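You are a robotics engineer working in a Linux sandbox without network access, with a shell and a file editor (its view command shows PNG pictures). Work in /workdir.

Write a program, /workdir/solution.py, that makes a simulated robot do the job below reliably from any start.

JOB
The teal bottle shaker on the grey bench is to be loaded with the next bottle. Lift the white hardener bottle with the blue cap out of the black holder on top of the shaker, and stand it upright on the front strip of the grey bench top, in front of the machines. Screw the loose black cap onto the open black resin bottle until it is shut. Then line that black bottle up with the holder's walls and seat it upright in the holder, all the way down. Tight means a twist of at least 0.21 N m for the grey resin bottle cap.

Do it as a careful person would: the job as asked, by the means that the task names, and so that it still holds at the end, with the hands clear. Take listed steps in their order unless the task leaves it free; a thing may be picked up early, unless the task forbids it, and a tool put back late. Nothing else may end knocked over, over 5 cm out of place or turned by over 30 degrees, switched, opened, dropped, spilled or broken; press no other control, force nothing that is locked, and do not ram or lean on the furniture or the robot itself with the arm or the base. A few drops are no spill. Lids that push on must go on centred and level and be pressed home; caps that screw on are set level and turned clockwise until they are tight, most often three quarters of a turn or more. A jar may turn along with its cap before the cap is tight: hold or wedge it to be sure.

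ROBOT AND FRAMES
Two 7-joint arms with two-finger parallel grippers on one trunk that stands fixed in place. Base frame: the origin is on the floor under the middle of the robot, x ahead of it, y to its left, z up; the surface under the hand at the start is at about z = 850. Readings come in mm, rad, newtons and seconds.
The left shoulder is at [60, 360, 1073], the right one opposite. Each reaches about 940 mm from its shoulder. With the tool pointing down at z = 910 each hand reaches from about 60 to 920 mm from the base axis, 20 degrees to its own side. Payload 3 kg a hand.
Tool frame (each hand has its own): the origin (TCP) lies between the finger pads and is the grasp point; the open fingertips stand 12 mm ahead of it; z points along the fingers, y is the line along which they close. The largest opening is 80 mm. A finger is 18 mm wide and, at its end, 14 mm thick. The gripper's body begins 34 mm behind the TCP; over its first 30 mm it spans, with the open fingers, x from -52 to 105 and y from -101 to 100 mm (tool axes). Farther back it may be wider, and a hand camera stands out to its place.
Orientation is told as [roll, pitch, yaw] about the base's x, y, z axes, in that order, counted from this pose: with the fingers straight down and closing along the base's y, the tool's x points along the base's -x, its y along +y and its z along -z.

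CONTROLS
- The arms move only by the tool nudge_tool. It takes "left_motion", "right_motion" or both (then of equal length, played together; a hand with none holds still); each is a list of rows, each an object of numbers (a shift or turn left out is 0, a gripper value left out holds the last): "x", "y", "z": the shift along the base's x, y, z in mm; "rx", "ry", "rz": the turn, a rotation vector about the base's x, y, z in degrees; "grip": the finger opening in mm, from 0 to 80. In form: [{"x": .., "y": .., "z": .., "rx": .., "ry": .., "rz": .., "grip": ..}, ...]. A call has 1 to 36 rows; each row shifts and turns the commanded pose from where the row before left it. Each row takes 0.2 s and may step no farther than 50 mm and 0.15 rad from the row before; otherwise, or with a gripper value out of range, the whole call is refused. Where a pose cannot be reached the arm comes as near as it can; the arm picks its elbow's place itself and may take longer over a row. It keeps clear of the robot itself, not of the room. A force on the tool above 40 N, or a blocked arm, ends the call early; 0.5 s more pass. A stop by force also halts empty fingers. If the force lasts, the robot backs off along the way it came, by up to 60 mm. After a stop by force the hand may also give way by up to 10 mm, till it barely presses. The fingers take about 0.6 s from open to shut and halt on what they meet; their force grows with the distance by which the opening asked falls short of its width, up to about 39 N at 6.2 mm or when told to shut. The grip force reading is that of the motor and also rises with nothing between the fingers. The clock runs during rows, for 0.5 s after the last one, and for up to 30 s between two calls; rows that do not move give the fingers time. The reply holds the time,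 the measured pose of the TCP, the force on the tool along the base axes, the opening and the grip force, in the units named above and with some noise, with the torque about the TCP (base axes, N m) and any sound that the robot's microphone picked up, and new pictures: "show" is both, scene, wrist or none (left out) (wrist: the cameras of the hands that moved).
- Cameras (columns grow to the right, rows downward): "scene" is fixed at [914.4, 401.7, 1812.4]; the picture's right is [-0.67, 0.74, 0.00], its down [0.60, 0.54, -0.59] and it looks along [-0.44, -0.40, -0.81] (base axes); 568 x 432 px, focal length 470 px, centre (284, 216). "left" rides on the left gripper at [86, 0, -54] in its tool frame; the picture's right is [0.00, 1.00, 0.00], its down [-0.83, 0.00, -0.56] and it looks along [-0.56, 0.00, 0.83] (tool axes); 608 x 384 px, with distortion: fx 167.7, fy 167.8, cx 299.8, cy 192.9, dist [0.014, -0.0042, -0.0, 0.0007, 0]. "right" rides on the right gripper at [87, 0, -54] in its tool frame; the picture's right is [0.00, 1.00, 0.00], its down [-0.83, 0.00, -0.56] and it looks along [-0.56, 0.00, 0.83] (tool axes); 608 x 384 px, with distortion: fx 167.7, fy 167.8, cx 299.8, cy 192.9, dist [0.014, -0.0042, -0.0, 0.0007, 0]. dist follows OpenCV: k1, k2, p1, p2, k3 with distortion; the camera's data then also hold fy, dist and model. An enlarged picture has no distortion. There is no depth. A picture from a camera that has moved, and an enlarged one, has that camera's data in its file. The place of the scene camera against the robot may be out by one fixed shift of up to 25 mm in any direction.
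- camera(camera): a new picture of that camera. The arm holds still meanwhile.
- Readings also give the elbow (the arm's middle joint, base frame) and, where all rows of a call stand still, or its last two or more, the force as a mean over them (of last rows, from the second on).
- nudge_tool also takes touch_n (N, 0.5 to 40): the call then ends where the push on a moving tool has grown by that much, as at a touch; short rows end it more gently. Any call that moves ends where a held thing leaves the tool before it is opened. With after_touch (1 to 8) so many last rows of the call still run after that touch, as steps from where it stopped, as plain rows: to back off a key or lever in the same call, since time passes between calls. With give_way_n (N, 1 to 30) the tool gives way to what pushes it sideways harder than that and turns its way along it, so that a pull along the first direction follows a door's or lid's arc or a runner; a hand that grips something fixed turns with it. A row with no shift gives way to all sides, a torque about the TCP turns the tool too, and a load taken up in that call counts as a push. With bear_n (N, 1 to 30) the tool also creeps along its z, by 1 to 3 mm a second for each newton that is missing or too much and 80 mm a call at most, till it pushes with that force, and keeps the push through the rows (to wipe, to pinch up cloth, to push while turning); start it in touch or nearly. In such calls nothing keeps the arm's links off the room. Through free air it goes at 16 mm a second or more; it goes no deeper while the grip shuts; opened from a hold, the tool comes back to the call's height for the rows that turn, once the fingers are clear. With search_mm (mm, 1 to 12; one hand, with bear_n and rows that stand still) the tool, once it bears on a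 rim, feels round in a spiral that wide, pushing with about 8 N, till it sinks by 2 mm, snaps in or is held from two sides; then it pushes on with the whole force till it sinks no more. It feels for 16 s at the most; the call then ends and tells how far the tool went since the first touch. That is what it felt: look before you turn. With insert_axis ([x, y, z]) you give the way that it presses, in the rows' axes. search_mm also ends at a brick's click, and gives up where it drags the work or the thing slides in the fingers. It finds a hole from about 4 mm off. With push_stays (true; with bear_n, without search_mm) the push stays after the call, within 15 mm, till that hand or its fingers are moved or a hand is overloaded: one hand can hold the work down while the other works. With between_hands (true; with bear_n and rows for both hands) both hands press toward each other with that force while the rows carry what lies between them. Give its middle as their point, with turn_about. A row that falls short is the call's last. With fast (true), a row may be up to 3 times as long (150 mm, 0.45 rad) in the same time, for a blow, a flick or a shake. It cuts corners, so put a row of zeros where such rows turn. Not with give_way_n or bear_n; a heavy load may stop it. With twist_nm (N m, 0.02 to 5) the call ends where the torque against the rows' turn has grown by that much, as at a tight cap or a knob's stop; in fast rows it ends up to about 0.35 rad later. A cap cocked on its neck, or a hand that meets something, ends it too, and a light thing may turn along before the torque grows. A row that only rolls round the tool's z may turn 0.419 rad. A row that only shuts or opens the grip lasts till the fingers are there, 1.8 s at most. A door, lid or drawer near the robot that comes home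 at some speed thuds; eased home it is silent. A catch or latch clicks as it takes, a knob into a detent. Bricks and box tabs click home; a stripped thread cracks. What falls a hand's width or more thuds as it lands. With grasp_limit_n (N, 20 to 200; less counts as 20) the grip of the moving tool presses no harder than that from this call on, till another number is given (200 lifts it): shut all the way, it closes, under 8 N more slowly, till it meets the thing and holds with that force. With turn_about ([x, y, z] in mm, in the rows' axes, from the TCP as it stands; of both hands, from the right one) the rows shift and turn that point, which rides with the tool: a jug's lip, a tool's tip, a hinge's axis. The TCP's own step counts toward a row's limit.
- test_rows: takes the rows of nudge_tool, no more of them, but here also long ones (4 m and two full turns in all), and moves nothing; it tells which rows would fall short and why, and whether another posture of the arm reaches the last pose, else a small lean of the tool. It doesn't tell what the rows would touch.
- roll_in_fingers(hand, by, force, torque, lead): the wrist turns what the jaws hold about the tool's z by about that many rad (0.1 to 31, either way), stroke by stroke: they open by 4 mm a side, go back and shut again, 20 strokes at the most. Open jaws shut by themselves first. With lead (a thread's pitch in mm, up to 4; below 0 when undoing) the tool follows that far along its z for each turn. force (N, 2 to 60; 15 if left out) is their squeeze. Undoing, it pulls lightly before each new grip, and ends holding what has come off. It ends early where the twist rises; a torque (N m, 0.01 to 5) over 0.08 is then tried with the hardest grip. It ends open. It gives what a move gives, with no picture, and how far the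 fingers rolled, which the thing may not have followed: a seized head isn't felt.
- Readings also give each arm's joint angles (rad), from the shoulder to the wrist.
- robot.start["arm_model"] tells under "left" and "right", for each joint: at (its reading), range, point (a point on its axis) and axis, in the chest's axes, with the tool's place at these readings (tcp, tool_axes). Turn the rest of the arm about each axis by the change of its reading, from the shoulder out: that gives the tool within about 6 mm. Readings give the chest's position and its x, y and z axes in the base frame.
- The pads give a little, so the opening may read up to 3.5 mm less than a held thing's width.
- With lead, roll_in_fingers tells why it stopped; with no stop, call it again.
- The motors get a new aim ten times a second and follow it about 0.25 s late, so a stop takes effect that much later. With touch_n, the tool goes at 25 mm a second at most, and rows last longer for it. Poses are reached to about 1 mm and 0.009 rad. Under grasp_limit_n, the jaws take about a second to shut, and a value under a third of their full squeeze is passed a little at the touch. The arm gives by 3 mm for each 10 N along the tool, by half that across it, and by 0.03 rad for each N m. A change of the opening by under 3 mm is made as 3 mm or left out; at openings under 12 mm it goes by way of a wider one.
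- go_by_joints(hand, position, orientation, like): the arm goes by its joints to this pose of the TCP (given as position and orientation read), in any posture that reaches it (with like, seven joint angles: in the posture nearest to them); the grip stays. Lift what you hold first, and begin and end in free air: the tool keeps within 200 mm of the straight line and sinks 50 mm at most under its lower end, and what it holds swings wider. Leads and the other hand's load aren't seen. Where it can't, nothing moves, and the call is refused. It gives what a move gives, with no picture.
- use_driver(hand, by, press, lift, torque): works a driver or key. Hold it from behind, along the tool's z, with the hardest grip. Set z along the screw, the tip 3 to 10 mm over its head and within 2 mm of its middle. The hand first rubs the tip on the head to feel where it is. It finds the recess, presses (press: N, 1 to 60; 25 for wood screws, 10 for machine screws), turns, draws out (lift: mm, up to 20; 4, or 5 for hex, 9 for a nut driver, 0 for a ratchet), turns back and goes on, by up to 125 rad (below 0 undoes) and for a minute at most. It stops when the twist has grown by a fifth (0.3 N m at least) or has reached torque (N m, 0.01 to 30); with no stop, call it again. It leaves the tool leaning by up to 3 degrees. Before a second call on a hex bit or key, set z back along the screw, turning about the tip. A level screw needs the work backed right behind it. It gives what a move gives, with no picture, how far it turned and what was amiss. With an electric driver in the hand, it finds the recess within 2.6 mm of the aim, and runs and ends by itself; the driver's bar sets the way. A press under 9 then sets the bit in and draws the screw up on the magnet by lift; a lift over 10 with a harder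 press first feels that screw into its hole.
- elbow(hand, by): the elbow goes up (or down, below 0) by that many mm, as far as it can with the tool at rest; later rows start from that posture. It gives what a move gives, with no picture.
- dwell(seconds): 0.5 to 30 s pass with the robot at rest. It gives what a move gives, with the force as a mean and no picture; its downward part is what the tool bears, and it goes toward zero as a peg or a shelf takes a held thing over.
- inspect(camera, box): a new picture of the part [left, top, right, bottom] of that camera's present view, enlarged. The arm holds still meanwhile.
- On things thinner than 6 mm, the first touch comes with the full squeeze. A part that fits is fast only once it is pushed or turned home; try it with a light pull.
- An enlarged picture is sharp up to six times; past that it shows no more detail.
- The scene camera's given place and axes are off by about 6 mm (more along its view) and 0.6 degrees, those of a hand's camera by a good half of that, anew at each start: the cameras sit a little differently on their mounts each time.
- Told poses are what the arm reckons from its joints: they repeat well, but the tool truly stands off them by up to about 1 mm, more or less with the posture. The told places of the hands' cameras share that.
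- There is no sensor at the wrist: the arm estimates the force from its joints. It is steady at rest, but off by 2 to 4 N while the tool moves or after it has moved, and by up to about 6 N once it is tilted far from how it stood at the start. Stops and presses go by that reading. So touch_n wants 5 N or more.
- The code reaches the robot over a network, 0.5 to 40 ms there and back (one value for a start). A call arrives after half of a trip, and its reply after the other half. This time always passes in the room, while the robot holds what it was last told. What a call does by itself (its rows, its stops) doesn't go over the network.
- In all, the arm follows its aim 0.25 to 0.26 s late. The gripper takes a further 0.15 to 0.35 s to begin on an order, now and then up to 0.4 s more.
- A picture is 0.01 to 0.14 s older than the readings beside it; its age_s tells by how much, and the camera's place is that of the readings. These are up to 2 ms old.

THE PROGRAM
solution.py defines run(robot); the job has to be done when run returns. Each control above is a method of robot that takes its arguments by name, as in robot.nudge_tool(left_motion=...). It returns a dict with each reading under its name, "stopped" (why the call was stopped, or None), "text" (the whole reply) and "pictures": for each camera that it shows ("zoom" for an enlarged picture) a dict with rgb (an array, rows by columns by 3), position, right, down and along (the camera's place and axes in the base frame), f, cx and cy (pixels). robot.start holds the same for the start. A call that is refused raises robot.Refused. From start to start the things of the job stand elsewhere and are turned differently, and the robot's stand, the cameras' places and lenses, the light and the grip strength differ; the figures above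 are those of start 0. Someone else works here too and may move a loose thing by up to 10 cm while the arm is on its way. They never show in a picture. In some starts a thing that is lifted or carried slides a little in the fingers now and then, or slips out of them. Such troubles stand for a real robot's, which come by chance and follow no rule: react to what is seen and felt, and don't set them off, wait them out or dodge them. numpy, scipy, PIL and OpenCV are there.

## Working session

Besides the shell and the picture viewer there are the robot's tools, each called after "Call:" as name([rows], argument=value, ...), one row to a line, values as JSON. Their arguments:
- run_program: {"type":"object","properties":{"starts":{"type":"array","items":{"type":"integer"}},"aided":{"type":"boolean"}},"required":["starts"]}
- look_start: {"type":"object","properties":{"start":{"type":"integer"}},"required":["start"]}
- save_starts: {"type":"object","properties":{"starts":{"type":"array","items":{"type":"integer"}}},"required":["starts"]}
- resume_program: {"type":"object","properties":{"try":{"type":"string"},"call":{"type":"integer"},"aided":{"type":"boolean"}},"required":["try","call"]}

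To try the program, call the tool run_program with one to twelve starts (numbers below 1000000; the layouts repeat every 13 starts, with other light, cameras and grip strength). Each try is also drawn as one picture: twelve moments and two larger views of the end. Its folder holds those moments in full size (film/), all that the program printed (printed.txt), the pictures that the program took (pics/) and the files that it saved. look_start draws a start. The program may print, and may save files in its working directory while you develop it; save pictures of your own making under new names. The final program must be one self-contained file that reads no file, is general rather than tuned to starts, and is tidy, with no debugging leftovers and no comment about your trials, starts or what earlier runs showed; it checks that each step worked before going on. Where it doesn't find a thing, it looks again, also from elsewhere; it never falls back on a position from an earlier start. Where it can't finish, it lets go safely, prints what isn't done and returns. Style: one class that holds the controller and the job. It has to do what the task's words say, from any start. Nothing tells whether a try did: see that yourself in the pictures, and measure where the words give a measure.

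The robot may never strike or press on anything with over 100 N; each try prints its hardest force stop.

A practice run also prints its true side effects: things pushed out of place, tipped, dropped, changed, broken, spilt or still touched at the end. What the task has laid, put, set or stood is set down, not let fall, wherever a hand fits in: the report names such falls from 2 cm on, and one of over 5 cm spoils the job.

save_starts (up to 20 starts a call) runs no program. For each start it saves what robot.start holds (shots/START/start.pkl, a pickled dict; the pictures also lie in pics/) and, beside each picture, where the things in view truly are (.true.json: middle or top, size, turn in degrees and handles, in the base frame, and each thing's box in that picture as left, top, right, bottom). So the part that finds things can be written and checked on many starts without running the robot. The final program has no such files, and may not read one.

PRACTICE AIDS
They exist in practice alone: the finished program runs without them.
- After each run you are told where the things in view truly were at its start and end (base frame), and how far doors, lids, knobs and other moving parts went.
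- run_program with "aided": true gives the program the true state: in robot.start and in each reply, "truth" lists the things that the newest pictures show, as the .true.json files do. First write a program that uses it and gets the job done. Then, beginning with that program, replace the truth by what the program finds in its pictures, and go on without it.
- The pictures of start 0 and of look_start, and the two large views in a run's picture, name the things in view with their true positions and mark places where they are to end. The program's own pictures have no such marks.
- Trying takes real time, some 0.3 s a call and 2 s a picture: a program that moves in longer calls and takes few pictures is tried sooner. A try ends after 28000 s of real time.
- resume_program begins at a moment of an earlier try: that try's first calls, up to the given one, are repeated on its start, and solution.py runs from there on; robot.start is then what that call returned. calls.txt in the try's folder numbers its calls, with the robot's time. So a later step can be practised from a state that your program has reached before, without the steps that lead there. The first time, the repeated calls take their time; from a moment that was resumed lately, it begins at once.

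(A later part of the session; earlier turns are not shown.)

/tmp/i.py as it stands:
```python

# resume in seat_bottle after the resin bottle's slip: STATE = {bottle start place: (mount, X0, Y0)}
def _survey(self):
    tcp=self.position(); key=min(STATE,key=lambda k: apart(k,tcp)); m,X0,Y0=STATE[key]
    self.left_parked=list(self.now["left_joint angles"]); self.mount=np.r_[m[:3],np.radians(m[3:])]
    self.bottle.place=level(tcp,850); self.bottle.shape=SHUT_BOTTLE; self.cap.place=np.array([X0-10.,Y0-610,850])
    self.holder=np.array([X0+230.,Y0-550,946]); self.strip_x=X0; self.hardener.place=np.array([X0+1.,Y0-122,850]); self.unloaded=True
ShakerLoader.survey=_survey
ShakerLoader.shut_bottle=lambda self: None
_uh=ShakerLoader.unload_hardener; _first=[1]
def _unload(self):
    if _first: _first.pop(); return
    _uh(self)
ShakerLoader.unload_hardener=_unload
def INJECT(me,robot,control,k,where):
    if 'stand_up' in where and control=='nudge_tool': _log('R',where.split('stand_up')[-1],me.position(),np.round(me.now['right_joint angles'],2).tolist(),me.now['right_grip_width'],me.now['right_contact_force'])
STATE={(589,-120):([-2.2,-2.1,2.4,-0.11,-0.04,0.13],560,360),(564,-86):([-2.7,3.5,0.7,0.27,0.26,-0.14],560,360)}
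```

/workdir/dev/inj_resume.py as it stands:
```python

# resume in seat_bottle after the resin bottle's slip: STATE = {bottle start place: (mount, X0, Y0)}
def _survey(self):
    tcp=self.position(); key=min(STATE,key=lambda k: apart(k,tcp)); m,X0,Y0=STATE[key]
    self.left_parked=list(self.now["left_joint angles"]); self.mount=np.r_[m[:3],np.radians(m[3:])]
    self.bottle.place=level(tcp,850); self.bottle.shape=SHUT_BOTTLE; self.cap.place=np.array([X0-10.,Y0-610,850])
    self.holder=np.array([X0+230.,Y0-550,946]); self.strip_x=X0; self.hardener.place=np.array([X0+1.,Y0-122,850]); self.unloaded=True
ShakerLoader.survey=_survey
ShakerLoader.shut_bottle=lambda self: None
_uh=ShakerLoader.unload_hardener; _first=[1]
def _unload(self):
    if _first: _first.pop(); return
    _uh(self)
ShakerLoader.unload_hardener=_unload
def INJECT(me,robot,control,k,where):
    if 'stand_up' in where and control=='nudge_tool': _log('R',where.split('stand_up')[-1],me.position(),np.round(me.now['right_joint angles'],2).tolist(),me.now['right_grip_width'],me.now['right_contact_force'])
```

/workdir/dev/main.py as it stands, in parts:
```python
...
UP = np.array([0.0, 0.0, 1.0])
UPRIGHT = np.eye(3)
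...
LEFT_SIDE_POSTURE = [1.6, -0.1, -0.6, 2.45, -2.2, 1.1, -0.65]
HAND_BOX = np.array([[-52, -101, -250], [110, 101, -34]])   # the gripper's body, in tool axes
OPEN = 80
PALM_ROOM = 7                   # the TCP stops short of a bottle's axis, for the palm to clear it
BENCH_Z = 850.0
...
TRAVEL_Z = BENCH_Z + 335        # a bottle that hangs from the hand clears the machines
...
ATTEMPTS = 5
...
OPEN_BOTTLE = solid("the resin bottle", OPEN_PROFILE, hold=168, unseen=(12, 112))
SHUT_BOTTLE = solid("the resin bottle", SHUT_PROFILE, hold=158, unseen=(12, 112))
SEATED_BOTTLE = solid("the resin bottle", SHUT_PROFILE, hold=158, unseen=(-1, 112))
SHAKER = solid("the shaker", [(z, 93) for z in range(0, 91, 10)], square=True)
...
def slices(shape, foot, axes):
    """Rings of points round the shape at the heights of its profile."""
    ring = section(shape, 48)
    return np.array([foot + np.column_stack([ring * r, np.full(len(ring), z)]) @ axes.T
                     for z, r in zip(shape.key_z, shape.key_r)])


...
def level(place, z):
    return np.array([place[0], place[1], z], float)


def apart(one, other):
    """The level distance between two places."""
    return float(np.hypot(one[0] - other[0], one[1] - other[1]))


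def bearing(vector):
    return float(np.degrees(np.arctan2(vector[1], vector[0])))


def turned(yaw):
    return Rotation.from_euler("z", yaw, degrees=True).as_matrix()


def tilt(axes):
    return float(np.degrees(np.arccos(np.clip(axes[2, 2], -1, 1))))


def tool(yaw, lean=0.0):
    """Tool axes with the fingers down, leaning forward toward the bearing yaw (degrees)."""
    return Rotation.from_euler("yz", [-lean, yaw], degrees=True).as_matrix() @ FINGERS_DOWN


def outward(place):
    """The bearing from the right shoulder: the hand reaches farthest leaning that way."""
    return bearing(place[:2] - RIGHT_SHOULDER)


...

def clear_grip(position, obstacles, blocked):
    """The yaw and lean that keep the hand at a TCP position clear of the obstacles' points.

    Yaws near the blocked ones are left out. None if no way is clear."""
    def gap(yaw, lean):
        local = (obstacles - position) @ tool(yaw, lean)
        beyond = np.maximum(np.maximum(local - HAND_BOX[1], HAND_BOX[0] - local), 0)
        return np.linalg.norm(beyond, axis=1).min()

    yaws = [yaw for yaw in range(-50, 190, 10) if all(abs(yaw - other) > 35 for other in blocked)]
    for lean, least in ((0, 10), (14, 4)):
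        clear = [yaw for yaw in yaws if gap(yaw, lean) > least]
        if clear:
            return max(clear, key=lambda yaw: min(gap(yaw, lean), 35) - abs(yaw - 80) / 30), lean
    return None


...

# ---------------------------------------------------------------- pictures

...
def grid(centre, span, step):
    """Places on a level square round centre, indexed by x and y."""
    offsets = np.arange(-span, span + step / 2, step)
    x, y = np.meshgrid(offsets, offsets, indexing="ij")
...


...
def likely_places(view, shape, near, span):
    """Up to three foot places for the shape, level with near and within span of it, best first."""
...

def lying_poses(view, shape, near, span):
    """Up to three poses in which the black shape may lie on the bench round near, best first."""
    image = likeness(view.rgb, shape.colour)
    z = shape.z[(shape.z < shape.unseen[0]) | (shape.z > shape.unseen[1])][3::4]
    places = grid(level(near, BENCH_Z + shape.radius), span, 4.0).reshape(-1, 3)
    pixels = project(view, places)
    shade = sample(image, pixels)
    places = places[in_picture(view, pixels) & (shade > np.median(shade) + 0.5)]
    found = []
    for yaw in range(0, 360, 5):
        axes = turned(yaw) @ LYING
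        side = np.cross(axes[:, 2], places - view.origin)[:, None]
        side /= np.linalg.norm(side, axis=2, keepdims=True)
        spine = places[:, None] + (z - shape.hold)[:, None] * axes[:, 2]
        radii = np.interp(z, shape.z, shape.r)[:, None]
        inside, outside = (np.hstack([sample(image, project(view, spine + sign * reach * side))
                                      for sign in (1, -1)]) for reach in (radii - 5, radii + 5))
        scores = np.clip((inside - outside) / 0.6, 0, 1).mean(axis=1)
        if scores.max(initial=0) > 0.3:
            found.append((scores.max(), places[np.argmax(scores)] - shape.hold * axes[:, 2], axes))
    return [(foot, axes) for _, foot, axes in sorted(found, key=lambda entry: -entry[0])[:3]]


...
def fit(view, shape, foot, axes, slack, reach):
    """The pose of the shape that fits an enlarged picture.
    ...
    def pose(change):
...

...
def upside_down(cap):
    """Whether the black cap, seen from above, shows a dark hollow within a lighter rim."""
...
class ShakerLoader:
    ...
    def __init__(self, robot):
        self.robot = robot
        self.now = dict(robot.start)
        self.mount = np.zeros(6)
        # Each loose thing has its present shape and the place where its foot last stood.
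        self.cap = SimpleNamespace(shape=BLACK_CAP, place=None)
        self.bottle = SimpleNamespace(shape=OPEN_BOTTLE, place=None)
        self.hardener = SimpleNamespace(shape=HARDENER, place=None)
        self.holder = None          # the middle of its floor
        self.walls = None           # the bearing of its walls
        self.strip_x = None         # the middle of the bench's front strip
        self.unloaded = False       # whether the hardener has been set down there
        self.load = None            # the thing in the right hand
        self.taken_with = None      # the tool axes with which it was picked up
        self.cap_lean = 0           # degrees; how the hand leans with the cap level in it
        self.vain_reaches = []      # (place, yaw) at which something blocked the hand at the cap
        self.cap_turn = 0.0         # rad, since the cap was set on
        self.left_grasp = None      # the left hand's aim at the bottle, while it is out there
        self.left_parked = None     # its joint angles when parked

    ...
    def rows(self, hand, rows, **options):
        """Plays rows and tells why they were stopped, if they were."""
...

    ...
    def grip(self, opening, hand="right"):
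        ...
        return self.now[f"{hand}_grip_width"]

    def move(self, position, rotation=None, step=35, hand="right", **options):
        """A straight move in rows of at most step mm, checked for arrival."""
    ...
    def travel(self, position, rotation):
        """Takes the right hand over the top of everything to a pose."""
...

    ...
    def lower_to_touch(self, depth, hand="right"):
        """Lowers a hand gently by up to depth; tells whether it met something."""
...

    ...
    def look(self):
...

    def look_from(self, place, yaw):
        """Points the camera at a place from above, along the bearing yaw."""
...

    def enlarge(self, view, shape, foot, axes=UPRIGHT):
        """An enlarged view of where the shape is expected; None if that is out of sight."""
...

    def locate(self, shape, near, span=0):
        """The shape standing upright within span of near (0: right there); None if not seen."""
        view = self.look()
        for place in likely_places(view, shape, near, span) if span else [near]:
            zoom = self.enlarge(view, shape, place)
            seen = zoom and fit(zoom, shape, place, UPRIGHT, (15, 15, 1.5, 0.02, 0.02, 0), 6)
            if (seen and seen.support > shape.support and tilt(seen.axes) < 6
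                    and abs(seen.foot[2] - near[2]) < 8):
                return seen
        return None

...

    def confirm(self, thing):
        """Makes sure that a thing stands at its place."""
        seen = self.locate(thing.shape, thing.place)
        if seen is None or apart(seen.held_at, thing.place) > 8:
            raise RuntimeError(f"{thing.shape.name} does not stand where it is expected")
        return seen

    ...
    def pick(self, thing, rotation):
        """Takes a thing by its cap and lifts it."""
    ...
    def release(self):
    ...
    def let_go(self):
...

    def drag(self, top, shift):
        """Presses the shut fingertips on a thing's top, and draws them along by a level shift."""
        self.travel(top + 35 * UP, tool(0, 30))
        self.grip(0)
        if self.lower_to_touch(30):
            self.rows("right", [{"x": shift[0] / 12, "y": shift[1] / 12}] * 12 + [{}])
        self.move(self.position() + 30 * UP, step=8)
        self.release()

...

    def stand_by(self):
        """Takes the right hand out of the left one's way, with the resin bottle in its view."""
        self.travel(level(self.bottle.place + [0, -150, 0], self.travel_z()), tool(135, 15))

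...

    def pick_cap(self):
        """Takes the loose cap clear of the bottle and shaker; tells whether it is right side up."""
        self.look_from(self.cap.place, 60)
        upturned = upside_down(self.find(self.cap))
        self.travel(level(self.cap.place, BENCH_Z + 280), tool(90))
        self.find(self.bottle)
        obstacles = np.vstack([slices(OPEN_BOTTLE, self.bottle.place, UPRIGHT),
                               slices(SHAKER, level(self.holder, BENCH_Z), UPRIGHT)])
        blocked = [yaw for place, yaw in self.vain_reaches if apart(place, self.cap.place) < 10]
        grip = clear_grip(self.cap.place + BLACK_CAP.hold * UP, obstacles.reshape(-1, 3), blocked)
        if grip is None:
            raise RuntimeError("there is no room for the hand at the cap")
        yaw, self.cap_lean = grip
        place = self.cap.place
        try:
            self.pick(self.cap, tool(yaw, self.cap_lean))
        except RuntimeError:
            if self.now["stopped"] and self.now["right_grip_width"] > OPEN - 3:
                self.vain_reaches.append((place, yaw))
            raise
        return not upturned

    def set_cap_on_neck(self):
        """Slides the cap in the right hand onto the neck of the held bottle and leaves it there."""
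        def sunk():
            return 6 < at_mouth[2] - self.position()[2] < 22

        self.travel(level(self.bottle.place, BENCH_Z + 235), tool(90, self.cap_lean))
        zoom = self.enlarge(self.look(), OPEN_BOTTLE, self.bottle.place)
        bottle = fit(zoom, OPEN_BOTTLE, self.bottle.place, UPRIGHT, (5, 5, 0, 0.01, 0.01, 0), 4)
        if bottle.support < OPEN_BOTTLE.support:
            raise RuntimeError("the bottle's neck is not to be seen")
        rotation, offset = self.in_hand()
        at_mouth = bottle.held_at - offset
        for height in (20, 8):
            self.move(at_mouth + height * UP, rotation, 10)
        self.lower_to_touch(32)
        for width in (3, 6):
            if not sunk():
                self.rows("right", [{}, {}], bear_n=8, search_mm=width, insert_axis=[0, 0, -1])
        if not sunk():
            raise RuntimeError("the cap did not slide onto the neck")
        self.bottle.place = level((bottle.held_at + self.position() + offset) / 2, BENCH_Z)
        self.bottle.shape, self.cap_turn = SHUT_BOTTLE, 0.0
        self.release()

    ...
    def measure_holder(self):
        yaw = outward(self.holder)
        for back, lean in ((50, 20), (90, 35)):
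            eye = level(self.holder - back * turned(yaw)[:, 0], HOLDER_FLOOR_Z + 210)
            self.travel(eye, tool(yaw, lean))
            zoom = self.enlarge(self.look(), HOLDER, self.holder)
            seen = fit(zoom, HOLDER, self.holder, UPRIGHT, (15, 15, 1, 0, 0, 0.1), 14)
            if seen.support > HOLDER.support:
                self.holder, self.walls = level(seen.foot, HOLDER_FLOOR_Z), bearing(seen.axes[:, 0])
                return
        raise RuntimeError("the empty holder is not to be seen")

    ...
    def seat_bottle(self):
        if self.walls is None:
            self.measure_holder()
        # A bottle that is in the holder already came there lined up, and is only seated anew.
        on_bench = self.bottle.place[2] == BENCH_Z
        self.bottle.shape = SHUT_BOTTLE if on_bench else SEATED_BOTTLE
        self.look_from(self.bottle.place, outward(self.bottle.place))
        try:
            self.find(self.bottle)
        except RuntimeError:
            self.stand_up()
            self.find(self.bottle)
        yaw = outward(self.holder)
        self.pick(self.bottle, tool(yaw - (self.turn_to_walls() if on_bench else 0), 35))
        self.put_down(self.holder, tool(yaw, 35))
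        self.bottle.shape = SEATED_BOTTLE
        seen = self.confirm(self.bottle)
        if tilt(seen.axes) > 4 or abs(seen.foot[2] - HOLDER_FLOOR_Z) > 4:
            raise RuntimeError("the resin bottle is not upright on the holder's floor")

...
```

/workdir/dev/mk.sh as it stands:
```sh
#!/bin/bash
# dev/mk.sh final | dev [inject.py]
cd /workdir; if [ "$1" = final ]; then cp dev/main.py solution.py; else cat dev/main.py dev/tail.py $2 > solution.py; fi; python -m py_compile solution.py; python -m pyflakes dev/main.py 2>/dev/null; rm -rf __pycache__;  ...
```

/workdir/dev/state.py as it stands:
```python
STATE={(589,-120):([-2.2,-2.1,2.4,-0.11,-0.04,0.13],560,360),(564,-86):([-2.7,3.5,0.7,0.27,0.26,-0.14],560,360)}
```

```bash
cd /workdir && cp dev/main.py dev/main_v4.py && python - <<'E'
s=open('dev/main.py').read()
def rep(a,b):
    global s
    assert s.count(a)==1,(a,s.count(a)); s=s.replace(a,b)
def cut(a,b,new=''):
    global s
    i=s.index(a); j=s.index(b,i); s=s[:i]+new+s[j:]
rep('''HAND_BOX = np.array([[-52, -101, -250], [110, 101, -34]])   # the gripper's body, in tool axes
''','''HAND_BOXES = np.array([[[-52, -101, -250], [52, 101, -34]],     # the gripper's body, in tool axes
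                       [[0, -40, -250], [110, 40, -34]]])       # its camera
HAND_YAWS = range(-50, 190, 10)
DRAG_LEAN = 30
''')
cut('def clear_grip(','# ---------------------------------------------------------------- pictures','''def hand_gap(position, rotation, obstacles):
    """How far the hand's body stays from the obstacles' points with the TCP at a pose."""
    local = ((obstacles - position) @ rotation)[:, None]
    beyond = np.maximum(np.maximum(local - HAND_BOXES[:, 1], HAND_BOXES[:, 0] - local), 0)
    return np.linalg.norm(beyond, axis=2).min()


def clear_grip(position, obstacles, blocked):
    """The yaw and lean that keep the hand at a TCP position clear of the obstacles' points.

    Yaws near the blocked ones are left out. None if no way is clear."""
    yaws = [yaw for yaw in HAND_YAWS if all(abs(yaw - other) > 35 for other in blocked)]
    gaps = {yaw: hand_gap(position, tool(yaw), obstacles) for yaw in yaws}
    clear = [yaw for yaw in yaws if gaps[yaw] > 10]
    return max(clear, key=lambda yaw: min(gaps[yaw], 35) - abs(yaw - 80) / 30, default=None)


def lying_grip(position, along, front_x):
    """The yaw at which the hand takes a lying bottle's body and stays short of front_x.

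    The camera is to be on the side of the cap, if it can. None if there is no room."""
    corners = np.array([corner for box in HAND_BOXES for corner in product(*box.T)])
    for side in (180, 0):
        yaw = (bearing(along) + side + 100) % 360 - 100
        if -55 < yaw < 215 and (position + corners @ tool(yaw).T)[:, 0].max() < front_x:
            return yaw
    return None


''')
rep('''    """The yaw and lean that keep the hand at a TCP position clear of the obstacles' points.
''','''    """The yaw that keeps the hand, fingers down at a TCP position, clear of the obstacles' points.
''')
rep('def lying_poses(view, shape, near, span):','def lying_poses(view, shape, near):')
rep('grid(level(near, BENCH_Z + shape.radius), span, 4.0)','grid(level(near, BENCH_Z + shape.radius), 320, 4.0)')
cut('    def locate(self','    def confirm(self','''    def locate(self, shape, near, span=0, lying=False):
        """The shape standing upright within span of near (0: right there); None if not seen.

        With lying, it may also lie on the bench round there."""
        view = self.look()
        for place in likely_places(view, shape, near, span) if span else [near]:
            zoom = self.enlarge(view, shape, place)
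            seen = zoom and fit(zoom, shape, place, UPRIGHT, (15, 15, 1.5, 0.02, 0.02, 0), 6)
            if (seen and seen.support > shape.support and tilt(seen.axes) < 6
                    and abs(seen.foot[2] - near[2]) < 8):
                return seen
        for foot, axes in lying_poses(view, shape, near) if lying else []:
            zoom = self.enlarge(view, shape, foot, axes)
            seen = zoom and fit(zoom, shape, foot, axes, (0.3, 10, 10, 0.15, 0.005, 0), 8)
            if seen and seen.support > 0.6:
                return seen
        return None

    def find(self, thing, span=130, lying=False):
        """Renews a thing's place: looks from here, then from other sides and farther afield."""
        seen = self.locate(thing.shape, thing.place, span, lying)
        for yaw in (outward(thing.place), 100, -40):
            if seen is None:
                self.look_from(thing.place, yaw)
                seen = self.locate(thing.shape, thing.place, max(span, 260), lying)
        if seen is None:
            raise RuntimeError(f"{thing.shape.name} is not to be found")
        thing.place = level(seen.held_at, BENCH_Z if lies(seen) else thing.place[2])
        return seen

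''')
rep('''def tool(yaw, lean=0.0):''','''def lies(seen):
    return tilt(seen.axes) > 45


def tool(yaw, lean=0.0):''')
cut('    def drag(self','    def stand_by(self','''    def drag(self, top, shift, yaw):
        """Presses the shut fingertips on a thing's top, and draws them along by a level shift."""
        self.travel(top + 35 * UP, tool(yaw, DRAG_LEAN))
        self.grip(0)
        if self.lower_to_touch(30):
            stroke = [{"x": shift[0] / 12, "y": shift[1] / 12}] * 12
            self.rows("right", [{"z": -3}] + stroke + [{}])
        self.move(self.position() + 30 * UP, step=8)
        self.release()

    def draw_cap_out(self, cap, obstacles):
        """Drags the cap toward the open. One that stands on its edge is thereby tipped over."""
        def merit(choice):
            way, yaw = choice
            gap = min(hand_gap(top + 15 * UP + reach * way, tool(yaw, DRAG_LEAN), obstacles)
                      for reach in (start, start + 45))
            room = np.linalg.norm(obstacles - (top + 45 * way), axis=1).min()
            on_bench = (top + 45 * way)[0] > self.strip_x - 45
            return on_bench, min(gap, 5), room + min(gap, 30) / 3

        if lies(cap):
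            top = cap.foot + cap.shape.z.mean() * cap.axes[:, 2] + cap.shape.radius * UP
            start, ways = 0, (cap.axes[:, 2], -cap.axes[:, 2])
        else:
            top = cap.foot + cap.shape.z[-1] * UP
            start, ways = 10, [turned(angle)[:, 0] for angle in range(0, 360, 30)]
        way, yaw = max(product(ways, HAND_YAWS), key=merit)
        self.drag(top + start * way, 45 * way, yaw)

    def raise_bottle(self, bottle):
        """Takes the lying resin bottle a step toward standing on the strip in front of the shaker.

        Too near the machines, it is rolled toward the robot. Taken with the camera on the side of
        its foot, it is laid down again the other way round. Else it is stood up."""
        _, across, along = bottle.axes.T
        middle = bottle.foot + 72 * along
        self.bottle.place = level(middle, BENCH_Z)
        position = middle + PALM_ROOM * UP
        yaw = lying_grip(position, along, self.holder[0] - SHAKER.radius)
        if yaw is None:
            back = -np.sign(across[0]) * across
            self.drag(middle + bottle.shape.radius * UP - 8 * back, 55 * back, 0)
            return
        self.travel(level(position, TRAVEL_Z), tool(80))
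        self.travel(position + 50 * UP, tool(yaw))
        self.move(position, tool(yaw), step=8, touch_n=10)
        if not 64 < self.grip(0) < 76:
            raise RuntimeError("the fingers missed the lying resin bottle")
        lean = -90 if tool(yaw)[:, 0] @ along > 0 else 0
        spot = np.array([self.strip_x, self.holder[1], position[2] + 62])
        try:
            self.move(position + 62 * UP, tool(yaw), step=10)
            for rotation in (tool(yaw), tool(80), tool(135), tool(135, lean)):
                self.move(spot, rotation, step=15)
        finally:
            if self.now["right_grip_width"] > 64:
                self.lower_to_touch(75)
            self.bottle.place = level(self.position(), BENCH_Z)
            self.let_go()
            self.travel(level(self.position(), TRAVEL_Z), tool(135))

''')
cut('    def pick_cap(self','        place = self.cap.place\n        try:','''    def pick_cap(self):
        """Takes the loose cap clear of the bottle and shaker; tells whether it is right side up."""
        for _ in range(ATTEMPTS):
            self.look_from(self.cap.place, 60)
            cap = self.find(self.cap, lying=True)
            self.travel(level(self.cap.place, BENCH_Z + 280), tool(90))
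            self.find(self.bottle)
            obstacles = np.vstack([slices(OPEN_BOTTLE, self.bottle.place, UPRIGHT),
                                   slices(SHAKER, level(self.holder, BENCH_Z), UPRIGHT)])
            obstacles = obstacles.reshape(-1, 3)
            blocked = [yaw for place, yaw in self.vain_reaches if apart(place, self.cap.place) < 10]
            yaw = None if lies(cap) else clear_grip(cap.held_at, obstacles, blocked)
            if yaw is not None:
                break
            self.draw_cap_out(cap, obstacles)
        else:
            raise RuntimeError("there is no room for the hand at the cap")
''')
rep('self.pick(self.cap, tool(yaw, self.cap_lean))','self.pick(self.cap, tool(yaw))')
rep('        return not upturned\n','        return not upside_down(cap)\n')
rep('''        self.cap_lean = 0           # degrees; how the hand leans with the cap level in it
''','')
s=s.replace('tool(90, self.cap_lean)','tool(90)')
cut('        # A bottle that is in the holder already','        yaw = outward(self.holder)\n        self.pick(self.bottle','''        for _ in range(2 * ATTEMPTS):
            on_bench = self.bottle.place[2] == BENCH_Z
            self.bottle.shape = SHUT_BOTTLE if on_bench else SEATED_BOTTLE
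            self.look_from(self.bottle.place, outward(self.bottle.place))
            bottle = self.find(self.bottle, lying=True)
            if not lies(bottle):
                break
            self.raise_bottle(bottle)
        else:
            raise RuntimeError("the hand does not get at the lying resin bottle")
        # A bottle that is in the holder already came there lined up, and is only seated anew.
''')
open('dev/main.py','w').write(s)
E
sed -i "s/if 'stand_up' in where and control=='nudge_tool': _log('R',where.split('stand_up')\[-1\]/if 'drag' in where and control=='nudge_tool': _log('R',where.split('drag')[-1]/" dev/inj_resume.py; grep -n cap_lean dev/main.py; cat dev/inj_resume.py dev/state.py > /tmp/i.py; dev/mk.sh dev /tmp/i.py; grep -n "BODY_PROFILE =" -A2 dev/main.py
```

```text
1078 solution.py
63:BODY_PROFILE = [(0, 33), (1.2, 34.5), (4, 35.9), (110, 35.9), (114, 35.4), (120, 33.1),
64-                (145.4, 17.3), (145.6, 19.9), (147.6, 19.9), (147.8, 16.9)]
65-OPEN_PROFILE = BODY_PROFILE + [(167.3, 16.9), (168, 16.2)]
```

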